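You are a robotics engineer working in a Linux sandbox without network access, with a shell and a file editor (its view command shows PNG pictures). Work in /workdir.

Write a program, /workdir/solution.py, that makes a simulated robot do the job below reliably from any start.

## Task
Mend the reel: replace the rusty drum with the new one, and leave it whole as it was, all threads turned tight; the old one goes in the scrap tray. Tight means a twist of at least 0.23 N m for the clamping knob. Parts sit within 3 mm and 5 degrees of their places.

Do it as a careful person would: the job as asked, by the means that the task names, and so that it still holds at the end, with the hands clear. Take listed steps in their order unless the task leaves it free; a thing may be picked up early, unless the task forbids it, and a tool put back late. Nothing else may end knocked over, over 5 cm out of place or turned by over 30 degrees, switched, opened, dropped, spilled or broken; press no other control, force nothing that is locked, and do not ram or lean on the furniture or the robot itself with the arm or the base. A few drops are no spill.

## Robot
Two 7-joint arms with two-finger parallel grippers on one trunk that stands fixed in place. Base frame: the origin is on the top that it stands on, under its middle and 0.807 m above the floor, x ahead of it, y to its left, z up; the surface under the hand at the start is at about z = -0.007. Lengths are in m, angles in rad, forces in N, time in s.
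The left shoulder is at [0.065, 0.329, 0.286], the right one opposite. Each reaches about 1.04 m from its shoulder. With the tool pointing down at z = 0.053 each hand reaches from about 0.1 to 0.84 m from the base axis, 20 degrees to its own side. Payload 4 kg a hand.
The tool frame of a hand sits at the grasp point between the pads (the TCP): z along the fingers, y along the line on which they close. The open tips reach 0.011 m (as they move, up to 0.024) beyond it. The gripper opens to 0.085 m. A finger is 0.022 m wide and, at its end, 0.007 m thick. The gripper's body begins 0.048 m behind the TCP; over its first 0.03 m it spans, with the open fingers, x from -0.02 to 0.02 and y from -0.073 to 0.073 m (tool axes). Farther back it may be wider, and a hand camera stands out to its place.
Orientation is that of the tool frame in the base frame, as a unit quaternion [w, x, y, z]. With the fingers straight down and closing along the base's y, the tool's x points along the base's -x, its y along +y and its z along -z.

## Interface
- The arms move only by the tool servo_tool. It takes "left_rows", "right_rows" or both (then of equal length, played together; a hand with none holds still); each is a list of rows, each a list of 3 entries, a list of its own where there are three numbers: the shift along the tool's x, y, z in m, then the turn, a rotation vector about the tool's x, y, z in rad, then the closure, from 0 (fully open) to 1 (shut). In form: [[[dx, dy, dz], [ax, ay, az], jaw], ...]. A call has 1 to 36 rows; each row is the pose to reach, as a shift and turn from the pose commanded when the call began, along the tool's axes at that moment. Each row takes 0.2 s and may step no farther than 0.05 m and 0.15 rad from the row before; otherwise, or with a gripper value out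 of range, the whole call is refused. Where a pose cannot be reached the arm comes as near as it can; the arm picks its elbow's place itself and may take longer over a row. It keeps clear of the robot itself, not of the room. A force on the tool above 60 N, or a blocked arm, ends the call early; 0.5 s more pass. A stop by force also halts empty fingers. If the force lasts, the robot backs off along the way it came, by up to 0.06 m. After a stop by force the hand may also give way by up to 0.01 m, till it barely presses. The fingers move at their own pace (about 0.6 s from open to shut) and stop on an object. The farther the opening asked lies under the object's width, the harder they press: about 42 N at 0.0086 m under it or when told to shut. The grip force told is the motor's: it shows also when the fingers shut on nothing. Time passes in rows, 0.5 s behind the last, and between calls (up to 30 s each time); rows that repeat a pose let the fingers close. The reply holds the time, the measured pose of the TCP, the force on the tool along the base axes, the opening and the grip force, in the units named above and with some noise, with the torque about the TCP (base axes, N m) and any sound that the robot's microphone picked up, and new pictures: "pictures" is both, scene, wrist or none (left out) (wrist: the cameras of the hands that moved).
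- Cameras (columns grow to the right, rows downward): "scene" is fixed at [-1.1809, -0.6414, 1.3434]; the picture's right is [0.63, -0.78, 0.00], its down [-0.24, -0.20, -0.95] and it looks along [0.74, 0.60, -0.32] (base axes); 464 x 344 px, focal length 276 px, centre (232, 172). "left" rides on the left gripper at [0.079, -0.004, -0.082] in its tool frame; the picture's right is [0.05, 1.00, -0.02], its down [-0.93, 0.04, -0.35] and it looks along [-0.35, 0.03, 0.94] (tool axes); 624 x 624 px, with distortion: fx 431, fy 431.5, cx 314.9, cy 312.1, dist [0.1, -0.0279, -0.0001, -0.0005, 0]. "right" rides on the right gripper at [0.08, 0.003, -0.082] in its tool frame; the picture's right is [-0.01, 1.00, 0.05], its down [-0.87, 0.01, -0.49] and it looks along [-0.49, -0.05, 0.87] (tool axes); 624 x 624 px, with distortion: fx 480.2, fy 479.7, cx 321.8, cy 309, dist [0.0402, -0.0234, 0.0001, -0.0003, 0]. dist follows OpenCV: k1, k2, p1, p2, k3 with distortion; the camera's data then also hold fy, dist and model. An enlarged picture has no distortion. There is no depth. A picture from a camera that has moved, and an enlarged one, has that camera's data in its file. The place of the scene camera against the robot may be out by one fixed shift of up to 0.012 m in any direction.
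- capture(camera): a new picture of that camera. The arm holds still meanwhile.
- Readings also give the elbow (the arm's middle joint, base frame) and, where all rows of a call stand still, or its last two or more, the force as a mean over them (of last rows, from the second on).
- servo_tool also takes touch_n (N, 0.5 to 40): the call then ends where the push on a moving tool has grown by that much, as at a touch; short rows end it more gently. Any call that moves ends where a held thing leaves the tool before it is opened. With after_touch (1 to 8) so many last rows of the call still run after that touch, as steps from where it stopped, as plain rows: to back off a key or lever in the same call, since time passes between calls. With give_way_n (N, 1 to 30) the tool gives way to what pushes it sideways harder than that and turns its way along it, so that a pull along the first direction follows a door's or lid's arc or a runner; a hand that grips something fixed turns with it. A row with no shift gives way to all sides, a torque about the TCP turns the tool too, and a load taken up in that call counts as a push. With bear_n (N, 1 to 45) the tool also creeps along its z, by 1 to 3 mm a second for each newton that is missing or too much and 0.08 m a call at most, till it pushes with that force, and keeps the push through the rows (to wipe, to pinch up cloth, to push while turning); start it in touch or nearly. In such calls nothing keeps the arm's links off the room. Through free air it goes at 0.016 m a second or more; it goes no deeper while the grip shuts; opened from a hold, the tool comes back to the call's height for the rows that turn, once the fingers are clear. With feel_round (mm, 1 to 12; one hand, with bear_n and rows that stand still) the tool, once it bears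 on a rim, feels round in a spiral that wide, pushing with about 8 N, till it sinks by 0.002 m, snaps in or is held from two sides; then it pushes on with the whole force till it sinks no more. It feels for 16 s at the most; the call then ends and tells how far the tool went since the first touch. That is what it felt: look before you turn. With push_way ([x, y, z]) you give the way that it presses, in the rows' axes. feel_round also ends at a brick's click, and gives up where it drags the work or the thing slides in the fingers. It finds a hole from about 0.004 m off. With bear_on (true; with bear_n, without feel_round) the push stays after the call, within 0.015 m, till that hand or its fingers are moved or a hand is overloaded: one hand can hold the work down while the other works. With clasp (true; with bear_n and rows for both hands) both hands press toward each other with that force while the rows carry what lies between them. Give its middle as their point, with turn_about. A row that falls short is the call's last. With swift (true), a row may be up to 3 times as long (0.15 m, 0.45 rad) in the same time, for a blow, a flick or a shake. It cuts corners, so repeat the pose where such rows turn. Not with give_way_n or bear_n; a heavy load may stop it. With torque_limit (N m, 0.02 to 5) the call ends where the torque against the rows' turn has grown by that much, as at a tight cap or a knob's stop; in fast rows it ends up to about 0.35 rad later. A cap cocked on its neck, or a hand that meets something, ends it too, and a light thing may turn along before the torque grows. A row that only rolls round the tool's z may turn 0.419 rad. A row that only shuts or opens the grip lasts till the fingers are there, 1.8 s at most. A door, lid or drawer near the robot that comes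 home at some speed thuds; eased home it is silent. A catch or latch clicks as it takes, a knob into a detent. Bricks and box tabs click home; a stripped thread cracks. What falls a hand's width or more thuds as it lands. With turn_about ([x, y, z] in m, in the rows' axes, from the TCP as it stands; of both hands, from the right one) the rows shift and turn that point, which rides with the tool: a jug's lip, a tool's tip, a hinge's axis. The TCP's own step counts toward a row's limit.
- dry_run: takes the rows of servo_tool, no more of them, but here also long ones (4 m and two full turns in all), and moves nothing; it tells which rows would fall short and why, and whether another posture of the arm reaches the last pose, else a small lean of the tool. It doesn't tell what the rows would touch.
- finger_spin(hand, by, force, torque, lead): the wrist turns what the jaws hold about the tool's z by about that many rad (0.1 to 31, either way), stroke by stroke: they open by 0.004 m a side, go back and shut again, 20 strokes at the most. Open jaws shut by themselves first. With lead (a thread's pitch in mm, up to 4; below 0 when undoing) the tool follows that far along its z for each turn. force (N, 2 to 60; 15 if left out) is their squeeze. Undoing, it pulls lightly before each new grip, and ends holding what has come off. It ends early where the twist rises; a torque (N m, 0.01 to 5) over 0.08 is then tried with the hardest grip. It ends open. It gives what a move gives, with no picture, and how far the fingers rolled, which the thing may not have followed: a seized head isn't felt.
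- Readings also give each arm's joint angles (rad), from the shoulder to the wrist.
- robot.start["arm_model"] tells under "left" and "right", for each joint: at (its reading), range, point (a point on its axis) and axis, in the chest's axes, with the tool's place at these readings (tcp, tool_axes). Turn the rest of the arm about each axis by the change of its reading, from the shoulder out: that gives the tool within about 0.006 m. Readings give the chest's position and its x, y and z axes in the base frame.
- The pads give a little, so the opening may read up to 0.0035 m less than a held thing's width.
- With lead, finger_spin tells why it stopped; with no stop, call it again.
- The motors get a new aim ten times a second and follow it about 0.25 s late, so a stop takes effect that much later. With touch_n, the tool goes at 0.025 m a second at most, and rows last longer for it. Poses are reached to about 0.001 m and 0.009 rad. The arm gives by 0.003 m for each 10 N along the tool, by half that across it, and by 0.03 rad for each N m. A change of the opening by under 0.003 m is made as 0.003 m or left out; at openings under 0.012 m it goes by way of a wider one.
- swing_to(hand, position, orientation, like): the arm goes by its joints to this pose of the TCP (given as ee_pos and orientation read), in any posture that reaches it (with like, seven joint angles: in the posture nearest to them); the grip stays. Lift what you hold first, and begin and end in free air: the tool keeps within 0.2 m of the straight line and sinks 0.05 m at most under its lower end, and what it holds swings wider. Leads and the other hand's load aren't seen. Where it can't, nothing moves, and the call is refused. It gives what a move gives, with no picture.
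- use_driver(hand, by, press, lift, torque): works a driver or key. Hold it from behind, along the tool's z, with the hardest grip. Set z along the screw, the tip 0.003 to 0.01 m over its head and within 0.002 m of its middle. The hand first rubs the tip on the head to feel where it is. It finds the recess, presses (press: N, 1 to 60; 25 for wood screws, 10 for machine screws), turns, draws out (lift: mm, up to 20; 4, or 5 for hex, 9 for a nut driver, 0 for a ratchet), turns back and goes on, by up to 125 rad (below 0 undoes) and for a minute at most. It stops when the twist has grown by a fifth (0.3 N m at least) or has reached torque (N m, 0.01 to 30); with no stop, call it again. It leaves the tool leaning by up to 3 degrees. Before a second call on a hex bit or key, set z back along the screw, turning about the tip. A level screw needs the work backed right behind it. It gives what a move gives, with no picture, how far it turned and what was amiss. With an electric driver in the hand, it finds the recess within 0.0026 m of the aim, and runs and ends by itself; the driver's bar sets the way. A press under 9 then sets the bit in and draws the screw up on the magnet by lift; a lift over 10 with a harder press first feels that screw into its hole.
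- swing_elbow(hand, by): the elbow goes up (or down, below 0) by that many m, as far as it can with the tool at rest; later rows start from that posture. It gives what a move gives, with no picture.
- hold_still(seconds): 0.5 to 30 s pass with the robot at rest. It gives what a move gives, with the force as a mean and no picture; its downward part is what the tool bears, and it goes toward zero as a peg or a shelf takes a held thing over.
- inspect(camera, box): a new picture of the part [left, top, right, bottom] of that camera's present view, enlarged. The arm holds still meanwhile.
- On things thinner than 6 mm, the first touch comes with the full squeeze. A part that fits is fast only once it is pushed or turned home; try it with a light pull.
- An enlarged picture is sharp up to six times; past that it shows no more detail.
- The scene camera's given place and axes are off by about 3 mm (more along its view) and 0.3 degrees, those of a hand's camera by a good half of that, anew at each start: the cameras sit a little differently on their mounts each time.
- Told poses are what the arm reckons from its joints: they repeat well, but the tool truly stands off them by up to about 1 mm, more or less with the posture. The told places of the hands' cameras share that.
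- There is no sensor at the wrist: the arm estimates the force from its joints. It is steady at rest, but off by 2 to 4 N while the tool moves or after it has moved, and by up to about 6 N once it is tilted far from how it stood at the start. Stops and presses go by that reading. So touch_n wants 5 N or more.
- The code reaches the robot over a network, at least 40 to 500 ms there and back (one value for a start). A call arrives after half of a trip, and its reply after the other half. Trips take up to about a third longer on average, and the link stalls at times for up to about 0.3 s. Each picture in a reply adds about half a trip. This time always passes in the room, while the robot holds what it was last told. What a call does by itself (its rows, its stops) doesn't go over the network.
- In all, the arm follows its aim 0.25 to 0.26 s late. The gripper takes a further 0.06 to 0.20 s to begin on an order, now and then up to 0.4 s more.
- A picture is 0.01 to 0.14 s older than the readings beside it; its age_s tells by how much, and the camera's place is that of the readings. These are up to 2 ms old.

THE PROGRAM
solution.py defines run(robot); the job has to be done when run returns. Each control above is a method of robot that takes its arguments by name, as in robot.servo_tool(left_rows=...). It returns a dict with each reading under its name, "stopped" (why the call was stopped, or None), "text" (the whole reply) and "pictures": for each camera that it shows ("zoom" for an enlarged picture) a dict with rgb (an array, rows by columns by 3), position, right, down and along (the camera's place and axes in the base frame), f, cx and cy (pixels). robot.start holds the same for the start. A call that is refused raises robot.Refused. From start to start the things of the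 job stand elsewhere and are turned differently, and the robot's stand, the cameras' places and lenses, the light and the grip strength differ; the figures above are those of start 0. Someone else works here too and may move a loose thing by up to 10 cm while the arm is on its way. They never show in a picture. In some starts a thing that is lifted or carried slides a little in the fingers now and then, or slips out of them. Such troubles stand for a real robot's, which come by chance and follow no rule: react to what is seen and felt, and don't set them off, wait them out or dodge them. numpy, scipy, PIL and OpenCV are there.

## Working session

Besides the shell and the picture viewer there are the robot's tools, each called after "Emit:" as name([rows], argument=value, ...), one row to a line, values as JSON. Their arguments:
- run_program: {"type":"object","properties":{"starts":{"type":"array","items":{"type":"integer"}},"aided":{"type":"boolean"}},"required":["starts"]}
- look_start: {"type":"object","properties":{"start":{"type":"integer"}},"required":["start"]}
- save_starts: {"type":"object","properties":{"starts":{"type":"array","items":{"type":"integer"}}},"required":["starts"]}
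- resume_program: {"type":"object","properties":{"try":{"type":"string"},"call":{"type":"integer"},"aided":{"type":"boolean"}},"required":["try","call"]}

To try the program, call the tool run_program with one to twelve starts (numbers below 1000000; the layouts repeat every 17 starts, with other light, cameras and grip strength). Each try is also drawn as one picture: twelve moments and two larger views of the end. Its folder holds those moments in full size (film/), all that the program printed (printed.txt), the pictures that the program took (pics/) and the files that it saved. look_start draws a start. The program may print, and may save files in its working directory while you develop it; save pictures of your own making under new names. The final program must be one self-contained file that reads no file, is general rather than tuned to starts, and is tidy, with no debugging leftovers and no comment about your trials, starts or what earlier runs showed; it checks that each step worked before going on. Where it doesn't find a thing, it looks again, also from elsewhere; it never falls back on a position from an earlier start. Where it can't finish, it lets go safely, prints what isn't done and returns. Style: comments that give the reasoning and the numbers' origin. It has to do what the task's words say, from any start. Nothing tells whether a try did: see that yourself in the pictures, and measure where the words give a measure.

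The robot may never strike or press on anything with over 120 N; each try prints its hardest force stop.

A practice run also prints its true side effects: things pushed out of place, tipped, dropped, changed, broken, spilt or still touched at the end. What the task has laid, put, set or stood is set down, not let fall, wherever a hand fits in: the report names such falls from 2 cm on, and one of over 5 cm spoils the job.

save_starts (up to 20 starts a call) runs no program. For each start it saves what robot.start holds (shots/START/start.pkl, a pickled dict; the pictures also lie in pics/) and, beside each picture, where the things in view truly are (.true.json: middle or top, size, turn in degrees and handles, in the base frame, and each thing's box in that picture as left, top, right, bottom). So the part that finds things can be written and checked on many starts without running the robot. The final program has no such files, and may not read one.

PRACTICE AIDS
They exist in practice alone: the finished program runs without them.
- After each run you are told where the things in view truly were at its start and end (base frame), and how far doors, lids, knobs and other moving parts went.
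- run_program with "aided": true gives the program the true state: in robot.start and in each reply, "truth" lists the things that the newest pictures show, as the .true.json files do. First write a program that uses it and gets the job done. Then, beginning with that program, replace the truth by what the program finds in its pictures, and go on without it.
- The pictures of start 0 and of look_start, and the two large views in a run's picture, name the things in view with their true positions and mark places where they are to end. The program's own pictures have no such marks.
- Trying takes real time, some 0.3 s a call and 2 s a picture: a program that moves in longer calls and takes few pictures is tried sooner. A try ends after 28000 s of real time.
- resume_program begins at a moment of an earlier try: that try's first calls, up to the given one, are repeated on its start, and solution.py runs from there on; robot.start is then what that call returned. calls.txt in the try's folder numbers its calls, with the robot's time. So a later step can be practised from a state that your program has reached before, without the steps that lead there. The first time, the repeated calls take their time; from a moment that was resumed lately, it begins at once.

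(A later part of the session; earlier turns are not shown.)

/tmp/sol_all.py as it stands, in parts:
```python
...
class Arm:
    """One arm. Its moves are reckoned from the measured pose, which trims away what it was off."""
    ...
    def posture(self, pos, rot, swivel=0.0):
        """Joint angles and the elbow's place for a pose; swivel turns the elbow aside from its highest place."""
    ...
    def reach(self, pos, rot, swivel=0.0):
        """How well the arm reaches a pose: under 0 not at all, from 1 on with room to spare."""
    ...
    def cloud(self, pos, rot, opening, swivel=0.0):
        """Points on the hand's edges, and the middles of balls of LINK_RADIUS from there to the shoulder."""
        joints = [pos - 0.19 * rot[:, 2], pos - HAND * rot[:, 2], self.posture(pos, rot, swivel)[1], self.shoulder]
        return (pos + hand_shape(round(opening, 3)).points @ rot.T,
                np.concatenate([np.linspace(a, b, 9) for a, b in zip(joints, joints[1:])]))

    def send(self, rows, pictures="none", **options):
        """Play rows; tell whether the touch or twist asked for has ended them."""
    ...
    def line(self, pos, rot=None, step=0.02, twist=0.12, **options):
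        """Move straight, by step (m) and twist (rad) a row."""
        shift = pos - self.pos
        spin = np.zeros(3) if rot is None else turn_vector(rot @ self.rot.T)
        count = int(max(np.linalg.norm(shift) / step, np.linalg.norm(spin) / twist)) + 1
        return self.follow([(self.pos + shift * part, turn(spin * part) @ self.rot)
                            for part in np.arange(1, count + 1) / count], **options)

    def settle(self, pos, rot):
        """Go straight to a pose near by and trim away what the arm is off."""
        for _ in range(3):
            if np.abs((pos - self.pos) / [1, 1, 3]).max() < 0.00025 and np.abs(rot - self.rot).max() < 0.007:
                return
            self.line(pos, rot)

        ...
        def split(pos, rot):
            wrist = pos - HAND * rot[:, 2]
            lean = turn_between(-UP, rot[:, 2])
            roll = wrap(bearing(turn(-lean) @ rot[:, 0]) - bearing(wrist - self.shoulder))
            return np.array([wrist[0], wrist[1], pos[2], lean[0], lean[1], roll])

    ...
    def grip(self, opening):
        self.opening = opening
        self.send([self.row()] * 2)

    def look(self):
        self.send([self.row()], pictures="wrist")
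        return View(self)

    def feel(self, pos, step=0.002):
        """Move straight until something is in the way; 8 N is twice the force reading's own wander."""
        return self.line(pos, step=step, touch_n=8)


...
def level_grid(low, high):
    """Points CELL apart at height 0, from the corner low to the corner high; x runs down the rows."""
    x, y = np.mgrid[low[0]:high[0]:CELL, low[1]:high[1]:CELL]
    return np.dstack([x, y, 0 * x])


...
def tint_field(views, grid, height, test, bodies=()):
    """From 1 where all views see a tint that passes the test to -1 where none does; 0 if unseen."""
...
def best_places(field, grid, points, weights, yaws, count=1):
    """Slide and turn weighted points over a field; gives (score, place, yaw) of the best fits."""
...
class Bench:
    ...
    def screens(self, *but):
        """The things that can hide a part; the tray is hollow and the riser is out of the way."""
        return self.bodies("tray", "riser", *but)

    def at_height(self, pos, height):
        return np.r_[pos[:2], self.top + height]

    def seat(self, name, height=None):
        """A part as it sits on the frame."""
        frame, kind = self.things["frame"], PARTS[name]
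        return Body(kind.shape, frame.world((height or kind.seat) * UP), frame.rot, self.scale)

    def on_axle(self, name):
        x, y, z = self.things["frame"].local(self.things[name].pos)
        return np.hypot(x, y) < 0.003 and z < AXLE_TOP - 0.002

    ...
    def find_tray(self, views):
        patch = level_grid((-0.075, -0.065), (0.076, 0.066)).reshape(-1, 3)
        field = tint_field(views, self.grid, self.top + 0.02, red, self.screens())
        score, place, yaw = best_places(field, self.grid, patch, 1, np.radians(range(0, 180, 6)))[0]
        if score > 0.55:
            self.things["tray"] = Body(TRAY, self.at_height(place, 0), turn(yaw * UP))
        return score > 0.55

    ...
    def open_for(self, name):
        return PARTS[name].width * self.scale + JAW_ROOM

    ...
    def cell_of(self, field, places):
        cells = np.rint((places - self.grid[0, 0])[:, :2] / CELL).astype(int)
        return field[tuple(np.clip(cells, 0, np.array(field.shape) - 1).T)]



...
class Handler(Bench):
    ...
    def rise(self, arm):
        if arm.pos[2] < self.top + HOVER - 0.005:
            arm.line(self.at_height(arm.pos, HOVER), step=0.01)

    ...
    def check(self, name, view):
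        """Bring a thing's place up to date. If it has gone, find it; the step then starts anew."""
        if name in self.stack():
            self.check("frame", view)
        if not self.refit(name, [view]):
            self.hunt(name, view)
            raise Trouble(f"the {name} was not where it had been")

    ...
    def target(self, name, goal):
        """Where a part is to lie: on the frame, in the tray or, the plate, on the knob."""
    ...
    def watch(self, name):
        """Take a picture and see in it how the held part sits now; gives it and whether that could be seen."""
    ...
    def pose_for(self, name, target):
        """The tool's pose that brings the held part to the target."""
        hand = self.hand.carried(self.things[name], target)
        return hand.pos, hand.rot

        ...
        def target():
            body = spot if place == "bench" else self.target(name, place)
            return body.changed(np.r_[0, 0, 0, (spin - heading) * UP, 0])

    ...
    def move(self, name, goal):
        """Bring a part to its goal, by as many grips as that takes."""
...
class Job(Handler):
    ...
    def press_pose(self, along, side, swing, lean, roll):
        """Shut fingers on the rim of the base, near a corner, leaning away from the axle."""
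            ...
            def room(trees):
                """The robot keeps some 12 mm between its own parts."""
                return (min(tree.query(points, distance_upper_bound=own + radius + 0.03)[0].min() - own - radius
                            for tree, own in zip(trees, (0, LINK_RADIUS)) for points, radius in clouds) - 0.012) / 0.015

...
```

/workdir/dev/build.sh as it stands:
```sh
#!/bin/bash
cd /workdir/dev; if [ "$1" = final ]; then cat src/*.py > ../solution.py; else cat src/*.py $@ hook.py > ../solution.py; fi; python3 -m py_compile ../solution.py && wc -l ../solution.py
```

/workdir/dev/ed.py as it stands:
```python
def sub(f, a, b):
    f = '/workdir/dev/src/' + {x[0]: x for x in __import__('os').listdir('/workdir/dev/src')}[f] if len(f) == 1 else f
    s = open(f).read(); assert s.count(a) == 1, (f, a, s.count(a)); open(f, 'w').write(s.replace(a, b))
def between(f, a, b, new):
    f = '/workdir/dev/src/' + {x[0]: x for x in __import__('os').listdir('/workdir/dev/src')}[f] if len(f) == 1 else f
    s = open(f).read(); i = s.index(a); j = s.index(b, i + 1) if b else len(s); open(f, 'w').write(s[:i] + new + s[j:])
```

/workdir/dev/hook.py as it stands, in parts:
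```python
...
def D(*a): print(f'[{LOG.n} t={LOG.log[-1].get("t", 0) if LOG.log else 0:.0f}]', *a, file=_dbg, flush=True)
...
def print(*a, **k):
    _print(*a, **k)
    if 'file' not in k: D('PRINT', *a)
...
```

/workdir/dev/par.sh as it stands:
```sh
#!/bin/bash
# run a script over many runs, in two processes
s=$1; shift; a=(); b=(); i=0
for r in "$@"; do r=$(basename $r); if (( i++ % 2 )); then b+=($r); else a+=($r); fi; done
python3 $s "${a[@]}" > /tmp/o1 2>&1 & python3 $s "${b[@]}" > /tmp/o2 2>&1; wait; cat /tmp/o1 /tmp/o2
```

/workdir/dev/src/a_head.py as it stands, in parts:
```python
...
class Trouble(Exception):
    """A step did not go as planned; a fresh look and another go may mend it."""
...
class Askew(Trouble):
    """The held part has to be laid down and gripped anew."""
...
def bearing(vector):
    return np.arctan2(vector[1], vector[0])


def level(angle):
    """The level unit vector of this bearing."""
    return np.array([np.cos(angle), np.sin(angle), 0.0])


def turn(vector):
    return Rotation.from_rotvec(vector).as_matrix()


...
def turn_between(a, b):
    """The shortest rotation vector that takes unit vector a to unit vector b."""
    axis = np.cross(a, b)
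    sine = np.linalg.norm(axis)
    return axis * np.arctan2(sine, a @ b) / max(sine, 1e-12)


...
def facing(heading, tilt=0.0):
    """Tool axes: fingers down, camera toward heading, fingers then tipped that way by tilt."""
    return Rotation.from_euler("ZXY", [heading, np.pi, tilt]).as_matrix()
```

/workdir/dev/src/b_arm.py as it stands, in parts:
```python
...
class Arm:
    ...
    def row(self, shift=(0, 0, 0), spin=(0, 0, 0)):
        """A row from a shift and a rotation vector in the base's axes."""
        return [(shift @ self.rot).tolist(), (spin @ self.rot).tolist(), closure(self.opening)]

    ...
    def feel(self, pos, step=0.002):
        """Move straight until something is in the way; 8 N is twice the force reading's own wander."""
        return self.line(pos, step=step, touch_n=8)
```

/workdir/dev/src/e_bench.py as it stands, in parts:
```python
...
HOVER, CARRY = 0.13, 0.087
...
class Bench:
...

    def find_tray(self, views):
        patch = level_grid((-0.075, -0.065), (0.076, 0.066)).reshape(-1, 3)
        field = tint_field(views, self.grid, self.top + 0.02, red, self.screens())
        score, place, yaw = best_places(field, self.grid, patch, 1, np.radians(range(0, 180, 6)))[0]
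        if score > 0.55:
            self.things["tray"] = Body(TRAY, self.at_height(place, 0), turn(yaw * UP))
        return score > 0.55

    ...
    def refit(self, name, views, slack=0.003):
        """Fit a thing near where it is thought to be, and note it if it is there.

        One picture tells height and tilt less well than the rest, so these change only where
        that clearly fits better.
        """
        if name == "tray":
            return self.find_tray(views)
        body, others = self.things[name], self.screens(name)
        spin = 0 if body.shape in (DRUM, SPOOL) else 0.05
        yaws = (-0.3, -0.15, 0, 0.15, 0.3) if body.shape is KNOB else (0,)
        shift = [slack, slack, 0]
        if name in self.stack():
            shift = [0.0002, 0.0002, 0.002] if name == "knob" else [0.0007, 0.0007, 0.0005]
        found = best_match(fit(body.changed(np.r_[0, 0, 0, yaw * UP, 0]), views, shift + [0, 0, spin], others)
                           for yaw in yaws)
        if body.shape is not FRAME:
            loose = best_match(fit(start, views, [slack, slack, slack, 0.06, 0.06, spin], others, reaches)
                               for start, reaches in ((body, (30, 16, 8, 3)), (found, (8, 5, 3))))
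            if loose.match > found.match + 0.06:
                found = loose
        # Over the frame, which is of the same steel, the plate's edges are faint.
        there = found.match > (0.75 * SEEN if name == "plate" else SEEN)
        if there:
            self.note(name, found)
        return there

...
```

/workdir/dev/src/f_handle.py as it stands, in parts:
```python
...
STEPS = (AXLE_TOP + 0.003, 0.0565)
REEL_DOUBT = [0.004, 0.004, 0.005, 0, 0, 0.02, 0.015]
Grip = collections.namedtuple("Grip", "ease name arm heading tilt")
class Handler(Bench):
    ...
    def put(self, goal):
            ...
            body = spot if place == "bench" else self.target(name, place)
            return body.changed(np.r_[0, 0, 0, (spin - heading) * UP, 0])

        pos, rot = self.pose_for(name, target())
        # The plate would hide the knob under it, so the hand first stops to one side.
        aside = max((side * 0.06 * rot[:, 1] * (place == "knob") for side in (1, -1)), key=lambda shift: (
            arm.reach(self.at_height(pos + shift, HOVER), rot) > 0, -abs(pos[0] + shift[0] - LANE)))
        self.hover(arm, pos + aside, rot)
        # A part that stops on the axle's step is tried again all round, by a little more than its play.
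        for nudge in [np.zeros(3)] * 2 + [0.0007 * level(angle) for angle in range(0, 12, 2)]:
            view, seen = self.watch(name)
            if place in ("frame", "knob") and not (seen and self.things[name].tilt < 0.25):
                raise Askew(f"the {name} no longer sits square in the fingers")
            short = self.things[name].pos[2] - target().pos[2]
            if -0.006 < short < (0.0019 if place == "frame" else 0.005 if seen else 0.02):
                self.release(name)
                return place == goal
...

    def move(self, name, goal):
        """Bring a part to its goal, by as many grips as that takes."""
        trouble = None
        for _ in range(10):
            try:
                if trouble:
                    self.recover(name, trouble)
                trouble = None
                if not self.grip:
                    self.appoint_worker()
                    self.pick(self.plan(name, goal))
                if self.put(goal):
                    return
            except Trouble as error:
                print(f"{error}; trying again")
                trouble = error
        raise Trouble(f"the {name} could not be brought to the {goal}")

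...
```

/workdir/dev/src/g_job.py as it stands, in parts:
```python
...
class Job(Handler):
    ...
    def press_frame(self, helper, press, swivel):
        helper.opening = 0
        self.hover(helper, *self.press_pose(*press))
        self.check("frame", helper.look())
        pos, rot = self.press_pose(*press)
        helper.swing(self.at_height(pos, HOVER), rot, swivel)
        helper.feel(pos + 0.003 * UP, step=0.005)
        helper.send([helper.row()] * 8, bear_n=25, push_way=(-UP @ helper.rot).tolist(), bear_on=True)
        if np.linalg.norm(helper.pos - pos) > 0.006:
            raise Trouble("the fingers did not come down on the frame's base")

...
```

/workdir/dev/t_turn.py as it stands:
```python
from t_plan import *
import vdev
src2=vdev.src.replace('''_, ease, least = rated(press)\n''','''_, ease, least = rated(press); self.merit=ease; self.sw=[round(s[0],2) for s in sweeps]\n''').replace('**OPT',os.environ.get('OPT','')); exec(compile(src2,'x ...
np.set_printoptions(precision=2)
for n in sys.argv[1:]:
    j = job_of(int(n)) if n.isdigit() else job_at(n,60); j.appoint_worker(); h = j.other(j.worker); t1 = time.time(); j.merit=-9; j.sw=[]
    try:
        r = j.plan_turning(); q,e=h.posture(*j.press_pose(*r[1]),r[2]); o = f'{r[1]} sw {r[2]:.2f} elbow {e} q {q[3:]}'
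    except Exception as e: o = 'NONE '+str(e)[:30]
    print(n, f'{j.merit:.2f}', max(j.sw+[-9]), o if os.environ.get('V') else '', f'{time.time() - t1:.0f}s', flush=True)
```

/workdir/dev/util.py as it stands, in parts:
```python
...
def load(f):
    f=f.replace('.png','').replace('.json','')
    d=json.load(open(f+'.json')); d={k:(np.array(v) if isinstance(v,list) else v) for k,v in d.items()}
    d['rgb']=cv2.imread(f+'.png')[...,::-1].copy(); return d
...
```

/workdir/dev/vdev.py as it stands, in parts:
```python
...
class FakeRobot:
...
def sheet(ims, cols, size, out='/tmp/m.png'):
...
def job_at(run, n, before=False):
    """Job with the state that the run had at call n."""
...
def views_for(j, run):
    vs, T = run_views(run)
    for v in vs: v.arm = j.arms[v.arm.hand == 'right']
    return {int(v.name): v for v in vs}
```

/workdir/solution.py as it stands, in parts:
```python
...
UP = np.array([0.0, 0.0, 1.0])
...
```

```bash
cd /workdir/dev; python3 - <<'E'
from ed import *
between('g','''        def rated(press):''','''    def press_frame''','''        def room(clouds, trees):
            """The ease between the arms; the robot keeps some 12 mm between its own parts."""
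            gap = min(tree.query(points, distance_upper_bound=0.15)[0].min() - radius - own
                      for points, radius in zip(clouds, (0, LINK_RADIUS)) for tree, own in zip(trees, (0, LINK_RADIUS)))
            return (gap - 0.012) / 0.015

        def rated(press):
            """What a press lacks in ease all told, its least ease, and the strokes that suit it best."""
            (pos, rot), swivel = self.press_pose(*press[:5]), press[5]
            clouds = helper.cloud(pos, rot, 0, swivel)
            ease, least = max((min(ease, room(clouds, trees)), least) for ease, least, trees in sweeps)
            # A wrist that straightens on the way down would make the forearm spin.
            eases = np.minimum(1, [ease, (helper.posture(pos, rot, swivel)[0][5] - 0.3) / 0.2,
                                   helper.reach(pos, rot, swivel), helper.reach(self.at_height(pos, HOVER), rot),
                                   self.ease(helper, pos + 0.01 * UP, rot, 0, swivel=swivel)])
            return np.linalg.norm(1 - eases, 4), eases.min(), least

        bounds = [(-0.1, 0.1), (-1, 1), (-1.3, 1.3), (0.4, 1), (-np.pi, np.pi), (-0.4, 0.4)]
        for seed in range(3 if sweeps else 0):
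            press = differential_evolution(lambda press: rated(press)[0], bounds, strategy="rand1bin", maxiter=100,
                                           popsize=12, mutation=(0.4, 0.7), recombination=0.9, seed=seed, polish=False).x
            _, ease, least = rated(press)
            if ease > 0:
                return least, press[:5], press[5]
        raise Trouble("the hands have no room to hold the frame and turn the knob")

''')
E
V=1 ./par.sh t_turn.py 0 1 2 3 4 5 6 7 8 9 10 11 12 13 14 15 16 026_start22 | sort -n
```

```text
0 0.57 1 [-0.06  0.47 -0.37  0.6  -0.01] sw 0.40 elbow [0.31 0.14 0.57] q [ 2.42 -1.31  0.96  0.25] 35s
1 0.96 1 [-0.09  0.41  0.55  0.69 -0.1 ] sw 0.40 elbow [0.28 0.09 0.56] q [ 2.26 -1.62  1.08 -0.04] 35s
2 1.00 1 [-0.08  0.81  0.31  0.68 -0.08] sw 0.32 elbow [0.3  0.12 0.56] q [ 2.41 -1.67  1.    0.12] 20s
3 0.34 0.34 [-0.07 -0.42 -0.04  0.85  1.83] sw -0.14 elbow [0.26 0.6  0.54] q [ 2.36 -1.21  0.66 -1.72] 17s
4 0.77 1 [-0.06  0.44 -0.12  0.63 -0.  ] sw 0.39 elbow [0.3  0.13 0.56] q [ 2.41 -1.49  1.01  0.12] 36s
5 0.61 1 [-0.09 -0.17 -0.2   0.49  0.06] sw -0.26 elbow [0.2  0.09 0.6 ] q [2.44 2.1  0.69 0.25] 29s
6 0.83 1 [-0.08  0.33 -0.02  0.58 -0.  ] sw 0.34 elbow [0.24 0.09 0.58] q [ 2.43 -1.91  0.91 -0.16] 33s
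7 1.00 1 [-0.09 -0.24 -0.22  0.84 -1.49] sw 0.03 elbow [0.21 0.64 0.53] q [ 2.4  -0.79  0.71  1.7 ] 20s
8 0.78 1 [-0.09  0.45  0.01  0.59 -0.05] sw 0.11 elbow [0.3  0.17 0.59] q [ 2.42 -1.61  0.7   0.08] 25s
9 1.00 1 [-0.08  0.16 -0.15  0.67 -0.  ] sw 0.33 elbow [0.3  0.13 0.57] q [ 2.42 -1.7   1.01  0.03] 32s
10 1.00 1 [-0.09 -0.83 -0.25  0.75  0.21] sw -0.34 elbow [0.23 0.62 0.54] q [ 2.04 -0.14  0.83 -0.76] 18s
11 0.72 1 [-0.08  0.61  0.19  0.59 -0.13] sw 0.14 elbow [0.31 0.18 0.59] q [ 2.43 -1.75  0.74  0.17] 24s
12 0.91 1 [-0.06  0.48 -0.24  0.75 -0.01] sw 0.36 elbow [0.31 0.11 0.55] q [ 2.42 -1.75  1.13  0.09] 32s
13 1.00 1 [-0.06 -0.82  0.14  0.76  0.  ] sw -0.09 elbow [0.26 0.58 0.56] q [ 2.24 -0.65  0.73 -0.14] 34s
14 0.34 0.34 [-0.09 -0.09 -0.7   0.83 -1.22] sw -0.16 elbow [0.12 0.66 0.54] q [ 2.18 -0.13  0.83  1.  ] 7s
15 0.96 1 [-0.1   0.26 -0.07  0.58 -0.  ] sw 0.29 elbow [0.27 0.12 0.58] q [ 2.39 -1.57  0.87 -0.03] 30s
16 0.96 1 [-0.09  0.36  0.72  0.76 -0.08] sw 0.01 elbow [0.3  0.54 0.56] q [ 2.42 -1.17  0.7   0.29] 30s
026_start22 0.78 1 [ 0.1  -0.66 -0.19  0.69  0.9 ] sw 0.40 elbow [0.31 0.12 0.55] q [ 2.43 -1.85  1.11 -0.91] 31s
```

```bash
cd /workdir/dev; sed -i 's/maxiter=100,/maxiter=70,/' src/g_job.py; python3 - <<'E'
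from vdev import *
ims=[]
for run in sorted(glob.glob('../runs/026*')):
    run=os.path.basename(run)
    L=[l for l in open(f'../runs/{run}/dbg.txt') if 'fit tray' in l]
    if not L: continue
    n=int(L[0][1:].split()[0]); j=job_at(run,n,True); v=views_for(j,run)[n]
    patch = level_grid((-0.075, -0.065), (0.076, 0.066)).reshape(-1, 3)
    field = tint_field([v], j.grid, j.top + 0.02, red, j.screens())
    score, place, yaw = best_places(field, j.grid, patch, 1, np.radians(range(0, 180, 6)))[0]
    f=j.cell_of(field,place+patch@turn(yaw*UP).T)
    print(run,f'{score:.2f} seen {np.abs(f).mean():.2f}',1000*(place-j.things['tray'].pos)[:2], np.degrees(yaw-j.things['tray'].yaw).round(), (field>0).sum()/len(patch))
    ims.append(np.ascontiguousarray(v.picture['rgb'][...,::-1]))
sheet(ims,4,260)
E
```

```text
026_start18 0.68 seen 0.71 [-2. -2.] 0.0 0.7149122807017544
026_start21 0.72 seen 0.73 [0. 4.] 0.0 0.7948564593301436
026_start24 0.88 seen 0.89 [-4. -4.] 0.0 0.9766746411483254
026_start27 0.83 seen 0.88 [-2. -4.] -6.0 0.8969298245614035
026_start28 0.70 seen 0.72 [0. 4.] 0.0 0.7424242424242424
026_start29 0.74 seen 0.75 [-2.  0.] 0.0 0.8032296650717703
026_start30 0.80 seen 0.85 [ 0. -4.] 0.0 0.9041068580542265
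026_start33 0.43 seen 0.54 [0. 0.] 0.0 0.49242424242424243
```

View /tmp/m.png

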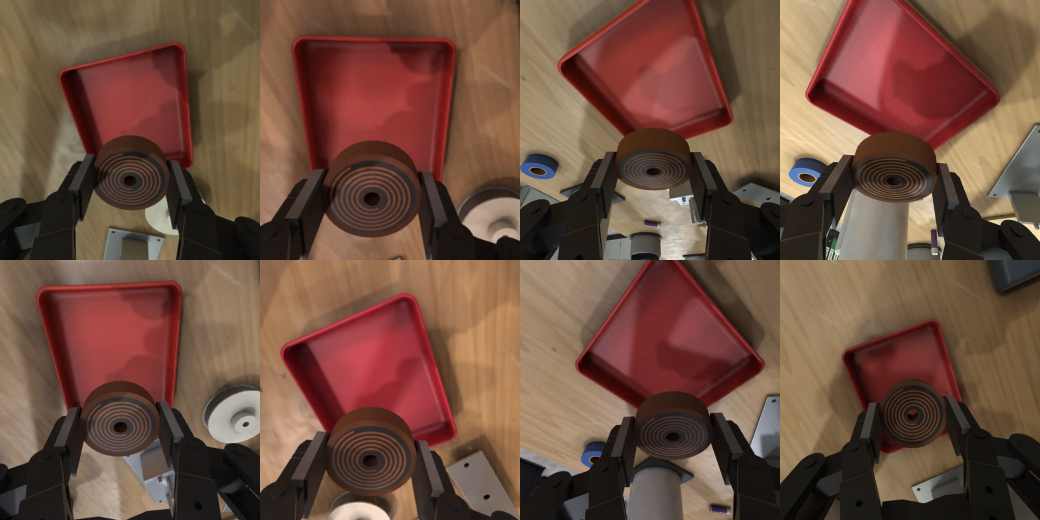

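```bash
cd /workdir/dev; python3 - <<'E'
from ed import *
sub('e','''    def find_tray(self, views):
''','''    def find_tray(self, views, share=0.55):
        """The tray is the one red patch of its size; at least this share of it has to be in view."""
''')
sub('e','''        if score > 0.55:
''','''        if score > share:
''')
sub('e','return score > 0.55','return score > share')
sub('e','''        if name == "tray":
            return self.find_tray(views)
        body, others''','''        if name == "tray":
            return self.find_tray(views, 0.25)
        body, others''')
E
grep -n -B14 -A3 -m1 "stopped 34" ../runs/026_start21/dbg.txt | cut -c1-150; echo; grep -n -B8 -A8 -m1 "fingers shut" ../runs/026_start29/dbg.txt | cut -c1-150; echo;  grep -n -B12 -A3 -m1 "no longer sits" ../runs/026_start28/dbg.txt | cut -c1-150
```

```text
101-[280 t=706]   fit frame ok 0.75 d [-0.   0.1  0. ] dyaw 0.0 tilt 0.0 h 0.0 TRUE err [-0.6 -0.4 -1.9] tilt 0
102-[286 t=714]   touch [ 0.1  0.1 42. ] [ 1.8 -1.  -0.2]
103-[287 t=715]   fit spool ok 0.63 d [ 0.1  0.2 -0.3] dyaw 0.0 tilt 0.1 h 52.2 TRUE err [ 0.3  0.5 -0.9] tilt 0
104-[287 t=715]   fit frame ok 0.74 d [0.1 0.1 0. ] dyaw -0.0 tilt 0.0 h 0.0 TRUE err [-0.5 -0.3 -1.9] tilt 0
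105-[290 t=720]   touch [ 0.2  0.2 41.7] [1.6 0.9 0.4]
106-[291 t=721]   fit spool ok 0.62 d [-0.5 -0.3  0.2] dyaw 0.0 tilt 0.5 h 52.4 TRUE err [-0.1 -0.  -0.6] tilt 0
107-[291 t=721]   fit frame ok 0.74 d [-0.3 -0.2  0. ] dyaw 0.0 tilt 0.0 h 0.0 TRUE err [-0.8 -0.5 -1.9] tilt 0
108-[296 t=727]   touch [-0.1  0.3 41.9] [-0.1 -0.6 -0.3]
109-[297 t=728]   fit spool ok 0.63 d [ 0.5  0.2 -0.1] dyaw 0.0 tilt 0.2 h 52.2 TRUE err [-0.7 -0.3 -0.9] tilt 0
110-[297 t=728]   fit frame ok 0.75 d [0.2 0.1 0. ] dyaw 0.0 tilt 0.0 h 0.0 TRUE err [-0.6 -0.4 -1.9] tilt 0
111-[303 t=736]   touch [-0.4 -0.3 41.5] [ 0.6 -1.8  0.1]
112-[304 t=737]   fit spool ok 0.64 d [-0.2 -0.3  0.2] dyaw 0.0 tilt 0.1 h 52.3 TRUE err [-0.3 -0.4 -0.8] tilt 0
113-[304 t=737]   fit frame ok 0.76 d [-0.1 -0.3  0. ] dyaw -0.0 tilt 0.0 h 0.0 TRUE err [-0.6 -0.6 -1.9] tilt 0
114-[310 t=744]   touch [-0.1  0.2 41.9] [ 0.8 -0.5 -0.4]
115:[310 t=744] PRINT the spool stopped 34 mm over its place; trying again
116-[313 t=750]   fit spool ok 0.69 d [0.3 0.3 0. ] dyaw 0.0 tilt 0.3 h 81.7 TRUE err [ 0.1 -0.5 -1. ] tilt 0
117-[319 t=763]   touch [-0.3  0.4  8. ] [ 0.7  0.4 -0.6]
118-[320 t=764]   fit spool ok 0.71 d [-0.1 -0.1  0. ] dyaw 0.0 tilt 0.4 h -0.2 TRUE err [-0.5 -0.  -1. ] tilt 0

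86-[245 t=572]   fit frame ok 0.70 d [ 0.1 -0.4  0. ] dyaw -0.1 tilt 0.0 h 0.0 TRUE err [-0.1 -1.5 -0.7] tilt 0
87-[251 t=582]   touch [-0.8  0.1  7.8] [-1.4 -0.2  1.8]
88-[252 t=583]   fit new drum ok 0.77 d [ 0.   0.2 -0.3] dyaw 0.0 tilt 0.2 h 3.0 TRUE err [-0.2 -1.1 -0.6] tilt 0
89-[255 t=588]   fit frame ok 0.75 d [0.3 0.5 0. ] dyaw -0.0 tilt 0.0 h 0.0 TRUE err [ 0.2 -1.1 -0.7] tilt 0
90-[255 t=588]   fit new drum ok 0.79 d [-0.3 -0.5 -0. ] dyaw 0.0 tilt 0.2 h 3.0 TRUE err [-0.2 -1.1 -0.7] tilt 0
91-[255 t=588] put new drum frame True [249. -56.   3.]
92-[255 t=588] PLAN spool frame 3.31 right 4.97 tilt 0 0s
93-[257 t=592]   fit spool ok 0.83 d [0.1 0.1 0. ] dyaw 0.0 tilt 0.2 h -0.3 TRUE err [-0.1 -1.  -0.5] tilt 0
94:[260 t=598] PRINT the fingers shut to 0.018 m, not on the spool; trying again
95-[262 t=602] PLAN spool frame 3.32 right 4.97 tilt 0 0s
96-[264 t=604]   fit spool FAILED 0.83 d [0. 0. 0.] dyaw 0.0 tilt 0.2 h -0.3 TRUE err [-76.1 -26.   -0.5] tilt 0
97-[264 t=604]   fit spool ok 0.82 d [76.4 24.6 -0.3] dyaw 30.0 tilt 0.2 h -0.6 TRUE err [ 0.3 -1.4 -0.8] tilt 0
98-[264 t=604] PRINT the spool was not where it had been; trying again
99-[265 t=606] PLAN spool frame 3.70 right 4.45 tilt 0 0s
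100-[267 t=608]   fit spool ok 0.86 d [ 0.1 -0.2  0. ] dyaw 0.0 tilt 0.2 h -0.6 TRUE err [ 0.4 -1.5 -0.8] tilt 0
101-[271 t=617] picked spool 0.0265
102-[273 t=621]   fit spool ok 0.75 d [-0.   0.2  0. ] dyaw 0.0 tilt 0.3 h 84.2 TRUE err [-0.  -0.7 -0.7] tilt 0

162-[497 t=1238] PLAN new drum frame 3.13 right 6.02 tilt -0.5 0s
163-[499 t=1244]   fit new drum ok 0.89 d [-1.  -0.6  0. ] dyaw 0.0 tilt 0.0 h 7.6 TRUE err [-0.  0. -0.] tilt 0
164-[503 t=1254] picked new drum 0.0508
165-[505 t=1259]   fit new drum ok 0.85 d [-0.2 -0.6  0. ] dyaw 0.0 tilt 0.4 h 105.2 TRUE err [ 0.7 -1.2 -1. ] tilt 1
166-[505 t=1259]   fit frame ok 0.66 d [-0.4 -1.1  0. ] dyaw -0.0 tilt 0.0 h 0.0 TRUE err [ 0.5 -0.4 -0.8] tilt 0
167-[515 t=1275]   touch [0.3 0.2 7.8] [-0.6  0.4  1.2]
168-[516 t=1275]   fit new drum FAILED 0.00 d [0. 0. 0.] dyaw 0.0 tilt 0.1 h 3.3 TRUE err [ 0.8 -1.2 -0.3] tilt 0
169-[516 t=1275]   fit new drum FAILED 0.00 d [0. 0. 0.] dyaw 0.0 tilt 11.3 h 2.2 TRUE err [ 0.7  2.7 -1.5] tilt 0
170-[516 t=1275]   fit new drum FAILED 0.00 d [0. 0. 0.] dyaw 0.0 tilt 11.6 h 5.4 TRUE err [ 0.8 -4.9  1.6] tilt 0
171-[516 t=1275]   fit new drum FAILED 0.00 d [0. 0. 0.] dyaw 0.0 tilt 0.1 h -2.8 TRUE err [ 0.8 -1.2 -6.3] tilt 0
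172-[516 t=1275]   fit new drum FAILED 0.00 d [0. 0. 0.] dyaw 0.0 tilt 11.3 h -3.9 TRUE err [ 0.7  2.7 -7.5] tilt 0
173-[516 t=1275]   fit new drum FAILED 0.00 d [0. 0. 0.] dyaw 0.0 tilt 11.6 h -0.7 TRUE err [ 0.8 -4.9 -4.4] tilt 0
174:[516 t=1275] PRINT the new drum no longer sits square in the fingers; trying again
175-[519 t=1282]   fit new drum ok 0.81 d [-0.4  0.9  0. ] dyaw 0.0 tilt 0.2 h 104.5 TRUE err [ 0.5 -0.8 -0.6] tilt 1
176-[525 t=1294]   touch [-0.4  0.2  8. ] [-1.1  1.3  1.9]
177-[526 t=1294]   fit new drum ok 0.79 d [0.3 0.4 0. ] dyaw 0.0 tilt 0.3 h -0.1 TRUE err [ 0.9 -0.5 -0.6] tilt 0
```

```bash
cd /workdir/dev; python3 - <<'E'
from vdev import *
np.set_printoptions(precision=1)
G=pickle.load(open(f'../runs/026_start21/log.pkl','rb'))
for r in G[245:440]:
    if r['stopped'] and 'touch_n' in r['call'][2]:
        A=Arm(FakeRobot(r),'right'); p=G[r['call'][0]-2]
        print(r['call'][0], 1000*A.pos, 1000*turn_between(-UP,A.rot[:,2])[:2], f'{bearing(A.rot[:,0]):.2f}', A.force, 'from',1000*np.array(p['right_ee_pos']), p['right_force'])
E
grep -h -c "stopped .* mm over" ../runs/02[56]*/dbg.txt | tr '\n' ' '; for f in ../runs/02[56]*/dbg.txt; do awk '/touch/{ if (match($0,/touch \[[^]]*\]/)) {s=substr($0,RSTART+7,RLENGTH-8); n=split(s,a," "); if (a[n]>20) printf "%s ", a[n]} }' $f; echo -n "| "; done
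```

```text
267 [200.8   8.6  92.2] [-7.5  6.9] 1.27 [ 1.5 -0.3 -0.1] from [201.3   8.6  96.9] [1.8, -0.9, -2.1]
274 [201.7   8.6  91.3] [-4.4 -0.7] 1.26 [ 1.   0.1 -1.7] from [201.7   8.7  93.4] [0.3, -1.0, -1.4]
279 [202.2   8.3  91.9] [-4.4 -0.8] 1.27 [ 0.1 -0.1 -0.3] from [202.1   8.   93. ] [0.0, 0.7, -1.5]
286 [201.2   8.9  92.2] [-1.2  1.6] 1.26 [ 1.8 -1.  -0.2] from [201.4   8.9  93.4] [1.8, -1.4, -1.7]
290 [201.    7.7  92.2] [-5.3 -6.3] 1.26 [1.6 0.9 0.4] from [200.7   7.6  93.7] [1.3, 1.0, -0.9]
296 [202.4   8.4  92.2] [-1.2  1.6] 1.26 [-0.1 -0.6 -0.3] from [202.3   8.   93.8] [-1.6, -1.4, -1.7]
303 [200.8   8.5  92. ] [-2.8  0.4] 1.26 [ 0.6 -1.8  0.1] from [200.5   8.4  93.2] [1.6, -1.1, -1.9]
310 [200.8   8.3  92.2] [7.2 0.3] 1.26 [ 0.8 -0.5 -0.4] from [201.1   8.4  93.7] [1.0, -1.1, -1.9]
319 [355.5 132.2  39. ] [ 4.7 -4.2] 1.05 [ 0.7  0.4 -0.6] from [356.1 132.5  69.2] [1.3, 0.1, -1.4]
341 [201.    8.8  92. ] [-5.2  3.6] 1.27 [ 0.7  1.1 -0.5] from [200.8   9.1  95.7] [1.0, 0.0, -1.5]
345 [201.1   8.8  92.2] [ 2.4 -3.2] 1.27 [ 1.  -0.5 -0.8] from [201.    8.4  93.4] [-0.4, -0.2, -1.8]
352 [201.9   9.2  91.2] [3.2 2.4] 1.27 [ 1.1 -0.9 -2.6] from [201.7   9.   93.3] [1.6, -0.7, -2.2]
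359 [201.4   9.2  91.7] [0.4 2.8] 1.27 [ 1.6 -0.4  0.5] from [201.5   9.4  93.2] [2.5, 0.4, -1.3]
363 [201.    7.5  91.9] [1.6 1.2] 1.27 [2.3 0.4 0.4] from [200.9   7.7  93.3] [2.3, 1.2, -1.2]
370 [202.1   8.3  91.9] [-3.2 -2.4] 1.27 [ 0.3 -1.   0.7] from [202.4   8.3  93.1] [-1.7, -0.3, -1.6]
376 [201.6   9.   92.1] [0.8 5.6] 1.27 [ 1.4 -1.4 -0.1] from [201.2   9.1  93.4] [3.2, -2.9, -1.5]
382 [201.1   7.7  91.9] [-1.2  1.6] 1.26 [2.1 0.3 0.5] from [201.    7.6  92.9] [3.1, 0.9, -1.4]
391 [355.8 132.5  38.9] [ 2.7 -0.7] 1.06 [ 0.6 -0.4  0.3] from [355.2 131.6  68.5] [1.2, -0.4, -1.5]
410 [202.1   8.4  59.8] [0.4 2.8] 1.26 [1.6 0.1 0. ] from [201.6   9.   97.8] [0.6, 0.1, -1.3]
430 [202.    8.2  60.9] [ 0.9 17.2] 1.80 [ 1.6 -0.2 -0.8] from [201.8   8.1  65. ] [0.8, -0.9, -1.4]
0 0 0 0 0 0 0 0 2 0 0 0 0 0 0 0 0 0 | | | 39.9 | | 40.4 | 40.8 | | 41.5 40.7 41.6 42. 41.7 41.9 41.5 41.9 41.6 42. 40.7 41.1 41.5 41.7 42.1 41.4 | | 42. 40.8 | | | 40.6 | 55.3 56.1 | 55.3 | | | 
```

```bash
cd /workdir/dev; cat > x1.py <<'E'

def run(robot):
    a = Arm(robot, "right"); a.opening = 0.019; rot = facing(1.265); dice = np.random.default_rng(1)
    c = np.array([0.2016, 0.0085, 0.095])
    for k in range(16):
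        p = c + np.r_[dice.uniform(-0.0008, 0.0008, 2), 0]
        a.line(np.r_[a.pos[:2], 0.095], step=0.005); a.settle(p, rot)
        t = a.feel(p - 0.012 * UP)
        D(k, 'first', 1000 * a.pos, t)
        if a.pos[2] < 0.088: continue
        t0 = a.reply['t']; way = (-UP @ a.rot).tolist()
        if k % 2:
            a.send([a.row()] * 2, bear_n=8, feel_round=1.5, push_way=way)
        else:
            a.send([a.row(0.0013 * i / 30 * level(0.7 * i)) for i in range(1, 31)] + [a.row()], bear_n=6, push_way=way)
        D(k, '   after', 1000 * a.pos, a.force, a.reply['t'] - t0, a.reply['stopped'])
E
./build.sh x1.py
```

```text
1534 ../solution.py
```

Emit:
resume_program(try="026_start21", call=267)

```text
start 21: the program ran to its end; ended at 873 s after 83 calls; force stops 0; side effects: reel spool is still touched; picture: runs/028_start21/film.png
truly, at the start (base frame, m): reel frame middle [0.202, 0.009, 0.029], turned -78.0 degrees; strap spool middle [0.202, 0.009, 0.029], turned -78.0 degrees; side plate middle [0.202, 0.009, 0.048], turned -78.0 degrees; reel scrap top [0.264, 0.299, -0.003], turned -107.0 degrees; reel leaflet middle [0.61, -0.011, 0.261], turned -95.0 degrees; leaflet riser middle [0.592, -0.01, 0.061], turned -95.0 degrees; reel parts board middle [0.278, -0.28, 0.002], turned -108.0 degrees; punch lever middle [0.62, 0.45, 0.278], turned to -0.0 degrees (shut 0.0, open 60.0); label roll lid middle [0.671, -0.353, 0.092], turned to -0.0 degrees (shut 0.0, open 100.0); postage label printer middle [0.625, -0.355, 0.04], turned -87.0 degrees; scrap tray middle [0.264, 0.299, 0.006], turned -107.0 degrees; punch pins middle [0.63, 0.451, 0.069], slid to -0.0 (shut 0.0, open 0.015); punch waste drawer middle [0.525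, 0.446, 0.006], slid to 0.0 (shut 0.0, open 0.118); heavy hole punch middle [0.561, 0.447, 0.045], turned -87.0 degrees; postage label printer plug middle [0.783, -0.428, 0.162], turned -87.0 degrees
truly, at the end (base frame, m): reel frame middle [0.202, 0.009, 0.029], turned -78.0 degrees; strap spool middle [0.202, 0.009, 0.029], turned -84.0 degrees; side plate middle [0.348, -0.02, 0.012], turned -105.0 degrees; rusty drum middle [0.267, 0.302, 0.005], turned -79.0 degrees; reel scrap top [0.264, 0.299, -0.003], turned -107.0 degrees; sticky tape middle [0.034, 0.19, 0.003], turned -127.0 degrees; scrap tray middle [0.264, 0.299, 0.006], turned -107.0 degrees; reel parts board middle [0.278, -0.28, 0.002], turned -108.0 degrees; top left bench drawer middle [0.207, 0.315, -0.154], slid to 0.0 (shut 0.0, open 0.45); leaflet riser middle [0.592, -0.01, 0.061], turned -95.0 degrees; carousel foot middle [0.079, -0.059, -0.24], turned 17.0 degrees; reel leaflet middle [0.61, -0.011, 0.261], turned -95.0 degrees
truly, parts that move: punch lever turns from 0 (shut) to 60 (open) degrees: -0 at the start, -0 to -0 on the way, -0 at the end; label roll lid turns from 0 (shut) to 100 (open) degrees: -0 at the start, -0 to -0 on the way, -0 at the end; punch pins slides from 0 (shut) to 15 (open) mm: -0 at the start, -0 to -0 on the way, -0 at the end; punch waste drawer slides from 0 (shut) to 118 (open) mm: 0 at the start, 0 to 0 on the way, 0 at the end; top left bench drawer slides from 0 (shut) to 450 (open) mm: 0 at the start, 0 to 0 on the way, 0 at the end; middle left bench drawer slides from 0 (shut) to 450 (open) mm: 0 at the start, 0 to 0 on the way, 0 at the end
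calls 83 pictures 0
```

```bash
cd /workdir/dev; cut -c1-260 ../runs/028_start21/dbg.txt
```

```text
[5 t=696]   touch [-0.  -0.1  9.1] [ 1.  -1.  -0.9]
[5 t=696] 0 first [201.6   9.1  92.1] True
[6 t=704] 0    after [201.9   9.   92.1] [-0.5 -3.6  5.3] 7.100000000000023 None
[11 t=710]   touch [0.2 0.1 9. ] [ 1.3 -1.8 -0.4]
[11 t=710] 1 first [201.2   9.3  92. ] True
[12 t=717]   [12] ['the right tool went since the first touch: [-0.0009, 0.0001, -0.0335]', 'stopped in row 2 (right hand): it sank and bears again, or is held from two sides; the commanded pose is now the measured one']
[12 t=717] 1    after [200.4   9.4  58.6] [ 1.  -0.8  0.3] 7.600000000000023 stopped in row 2 (right hand): it sank and bears again, or is held from two sides; the commanded pose is now the measured one
[17 t=725]   touch [-0.2 -0.3  9.3] [0.7 0.4 1. ]
[17 t=725] 2 first [201.1   8.1  92.3] True
[18 t=732] 2    after [201.3   7.9  92.3] [1.5 1.7 3.3] 7.100000000000023 None
[23 t=738] 3 first [202.4   8.4  83.5] False
[28 t=745]   touch [-0.3  0.6  9.1] [ 1.4  0.5 -0.2]
[28 t=745] 4 first [201.4   8.3  92.1] True
[29 t=752] 4    after [201.4   8.8  92.1] [ 2.9 -0.2  3.6] 7.100000000000023 None
[34 t=758] 5 first [202.2   8.5  82.5] False
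[36 t=762]   touch [ 0.3 -0.1  8.3] [ 0.4  0.9 -2.2]
[36 t=762] 6 first [201.6   8.9  91.3] True
[37 t=769] 6    after [202.2   8.7  58.7] [ 0.7 -2.9  5.7] 7.100000000000023 None
[40 t=774]   touch [-0.1  0.1  9.1] [ 1.4  0.4 -0.3]
[40 t=774] 7 first [201.2   8.5  92.1] True
[41 t=780]   [41] ['the right tool went since the first touch: [0.0015, 0.0, -0.0335]', 'stopped in row 2 (right hand): it sank and bears again, or is held from two sides; the commanded pose is now the measured one']
[41 t=780] 7    after [202.4   8.4  58.5] [ 1.3 -1.   0.8] 5.600000000000023 stopped in row 2 (right hand): it sank and bears again, or is held from two sides; the commanded pose is now the measured one
[46 t=788]   touch [0.3 0.3 9.1] [2.  0.9 0.6]
[46 t=788] 8 first [201.3   8.6  92.1] True
[47 t=795] 8    after [201.    8.8  92.1] [3.1 0.8 3. ] 7.100000000000023 None
[50 t=799]   touch [-0.2  0.2  9.1] [2.2 0.1 1. ]
[50 t=799] 9 first [200.9   8.3  92.1] True
[51 t=806]   [51] ['the right tool went since the first touch: [0.0005, 0.0003, -0.0335]', 'stopped in row 2 (right hand): it sank and bears again, or is held from two sides; the commanded pose is now the measured one']
[51 t=806] 9    after [201.5   8.7  58.5] [ 0.5 -0.8  0.8] 7.2000000000000455 stopped in row 2 (right hand): it sank and bears again, or is held from two sides; the commanded pose is now the measured one
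[56 t=814] 10 first [202.3   8.7  83.1] False
[61 t=821]   touch [-0.1  0.   9.1] [ 2.1 -1.4 -0.5]
[61 t=821] 11 first [201.5   9.3  92.1] True
[62 t=827]   [62] ['the right tool went since the first touch: [-0.0001, -0.0011, -0.0335]', 'stopped in row 2 (right hand): it sank and bears again, or is held from two sides; the commanded pose is now the measured one']
[62 t=827] 11    after [201.5   8.2  58.4] [ 2.2 -0.3 -0.5] 6.300000000000068 stopped in row 2 (right hand): it sank and bears again, or is held from two sides; the commanded pose is now the measured one
[67 t=835]   touch [ 0.3 -0.3  8.9] [ 1.4 -1.3  0.2]
[67 t=835] 12 first [202.6   8.6  91.9] True
[68 t=842] 12    after [202.5   9.2  58.8] [ 1.7 -0.9 -0.9] 7.099999999999909 None
[72 t=849] 13 first [201.9   8.4  82.7] False
[77 t=856]   touch [ 0.1 -0.1  9. ] [ 2.5 -1.   0.5]
[77 t=856] 14 first [201.2   9.2  92. ] True
[78 t=863] 14    after [201.4   9.5  91.9] [ 4.  -1.   4.7] 7.099999999999909 None
[82 t=868]   touch [-0.   0.2  9. ] [ 1.7 -1.2  0.1]
[82 t=868] 15 first [201.6   8.1  92. ] True
[83 t=873]   [83] ['the right tool went since the first touch: [0.0002, 0.0007, -0.0336]', 'stopped in row 2 (right hand): it sank and bears again, or is held from two sides; the commanded pose is now the measured one']
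[83 t=873] 15    after [201.6   8.8  58.4] [ 1.7 -0.9  1.7] 5.0 stopped in row 2 (right hand): it sank and bears again, or is held from two sides; the commanded pose is now the measured one
[83 t=873] PRINT calls 83 pictures 0
```

```bash
cd /workdir/dev; for p in "new drum" spool plate knob; do echo "== $p"; grep -h -B1 "put $p frame True" ../runs/02[56]*/dbg.txt | grep "fit $p" | sed -E 's/.*ok ([0-9.]+) d.*tilt ([0-9.]+) h ([0-9.-]+).*/\1,\2,\3/' | tr '\n' ' '; echo; done; echo == plate on knob;  grep -h -B1 "put plate knob True" ../runs/02[56]*/dbg.txt | grep "fit plate" | sed -E 's/.*ok ([0-9.]+) d.*tilt ([0-9.]+) h ([0-9.-]+).*/\1,\2,\3/' | tr '\n' ' '; echo; grep -h PRINT ../runs/02[56]*/dbg.txt | sed -E 's/^\[[^]]*\] PRINT +(\[[0-9]+\])?//; s/[0-9]+/N/g' | cut -c1-110 | sort | uniq -c | sort -rn | head -30
```

```text
== new drum
0.84,0.2,3.0 0.79,0.1,3.0 0.77,0.2,3.5 0.84,0.0,3.3 0.89,0.3,3.3 0.91,0.2,3.2 0.87,0.2,3.2 0.93,0.2,3.5 0.87,0.1,3.6 0.94,0.1,3.3 0.79,0.2,3.0 0.86,0.3,2.9 
== spool
0.71,0.2,18.9 0.74,0.1,18.9 0.71,0.2,19.2 0.76,0.2,18.8 0.74,0.1,19.1 0.73,0.3,18.5 0.72,0.3,19.1 0.77,0.1,19.1 0.72,0.1,18.9 0.76,0.1,19.0 0.70,0.0,18.8 0.64,0.3,18.9 
== plate
0.62,0.6,52.3 0.45,2.3,53.4 0.56,0.2,52.6 0.64,0.3,52.2 0.76,0.3,52.4 0.62,0.7,51.8 0.63,0.3,52.4 0.82,0.3,51.9 0.74,0.2,52.4 0.70,0.4,52.5 0.45,0.5,51.8 0.71,0.5,52.3 
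== knob
0.82,0.4,63.0 0.76,0.2,61.3 0.85,0.3,62.1 0.88,0.2,63.1 0.87,0.2,60.9 0.82,0.4,61.3 0.85,0.4,62.5 0.84,0.2,62.3 0.88,0.2,61.7 0.86,0.5,60.7 0.88,0.3,61.3 0.74,0.1,63.8 
== plate on knob
0.88,0.0,17.1 0.92,1.3,17.5 0.86,0.2,18.0 0.79,0.6,18.8 0.87,0.7,17.9 0.91,0.2,16.9 0.90,0.2,17.6 0.88,0.3,17.1 0.88,0.3,17.7 0.94,0.3,17.6 0.92,1.9,17.2 0.86,0.2,16.8 0.86,1.0,17.0 0.93,0.2,17.4 
     29  ['the left upper arm leant on something, up to N N']
     19 the left arm was stopped: stopped in row N (left hand): the arm was blocked (upper arm on something outside); 
     19  ['the left upper arm leant on something, up to N N', 'stopped in row N (left hand): the arm was blocked (uppe
     18 calls N pictures N
     15 the knob has not come up its thread; trying again
     10 the tray was not where it had been; trying again
     10 the hands have no room to hold the frame and turn the knob; trying again
     10  ['stopped in row N (right hand): the torque grew by the amount asked; the commanded pose is now the measured 
      7 The reel is mended.
      4 Giving up, as the knob could not be brought to the bench. Not done: take the knob off; take the side plate off
      2 the spool stopped N mm over its place; trying again
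      2 the part slipped out of the fingers; trying again
      1 the spool was not where it had been; trying again
      1 the new drum no longer sits square in the fingers; trying again
      1 the knob takes the reel along; trying again
      1 the frame was not where it had been; trying again
      1 the fingers shut to N.N m, not on the spool; trying again
      1 Traceback (most recent call last):
      1 Giving up, as the rusty drum could not be brought to the tray. Not done: put the rusty drum in the scrap tray;
      1  ['stopped in row N (right hand): the held thing left the tool; the commanded pose is now the measured one']
      1  ['stopped in row N (left hand): the held thing left the tool; the commanded pose is now the measured one']
      1  REFUSED swing_to it found no way there; nothing moved
```

```bash
cd /workdir/dev; python3 - <<'E'
from ed import *
between('f','''        # A part that stops on the axle's step is tried''','''    def move(''','''        for tries in range(4):
            view, seen = self.watch(name)
            short = self.things[name].pos[2] - target().pos[2]
            if -0.006 < short < (SEATED if place == "frame" else 0.005 if seen else 0.02):
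                self.release(name)
                if place == "frame" and not (self.on_axle(name) and self.things[name].tilt < 0.07
                                             and self.things[name].pos[2] - target().pos[2] < SEATED + 0.0005):
                    raise Trouble(f"the {name} does not sit in its place")
                return place == goal
            if tries == (3 if place == "frame" else 1):
                break
            if place in ("frame", "knob") and not (seen and self.things[name].tilt < 0.25):
                raise Askew(f"the {name} no longer sits square in the fingers")
            if place != "bench":
                self.check(place, view)
            pos, rot = self.pose_for(name, target())
            if place != "frame":
                self.lower(arm, pos, rot, short, [0.03])
                continue
            self.lower(arm, pos, rot, short, [self.seat(name, step).pos[2] - target().pos[2] for step in STEPS])
            if arm.pos[2] - pos[2] > SEATED:
                arm.press(8, feel_round=1.5 + tries)
        if place == "bench":
            self.taken |= np.linalg.norm(self.grid - spot.pos, axis=2) < 0.04
        raise Askew(f"the {name} stopped {1000 * short:.0f} mm over its place")

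    def lower(self, arm, pos, rot, height, halts):
        """Come down from this height over a pose until something is felt, lining up anew at each halt."""
        arm.line(pos + (height + 0.0015) * UP, rot)
        for halt in [halt for halt in halts if halt < height] or [height + 0.0015]:
            if arm.feel(pos + halt * UP, step=0.005):
                return
            arm.settle(pos + halt * UP, rot)
        arm.feel(pos - 0.008 * UP)

    def release(self, name):
        arm, self.grip = self.grip.arm, None
        arm.grip(self.open_for(name))
        self.rise(arm)
        self.check(name, arm.look())

''')
sub('f','''REEL_DOUBT = ''','''# A part this near to its height is home; on the pins' ends the plate would lie 2.7 mm too high.
SEATED = 0.0019
REEL_DOUBT = ''')
sub('b','''        return self.line(pos, step=step, touch_n=8)
''','''        return self.line(pos, step=step, touch_n=8)

    def press(self, force, **options):
        self.send([self.row()] * 8, bear_n=force, push_way=(-UP @ self.rot).tolist(), **options)
''')
sub('g','''helper.send([helper.row()] * 8, bear_n=25, push_way=(-UP @ helper.rot).tolist(), bear_on=True)''','''helper.press(25, bear_on=True)''')
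E
./build.sh
```

```text
1529 ../solution.py
```

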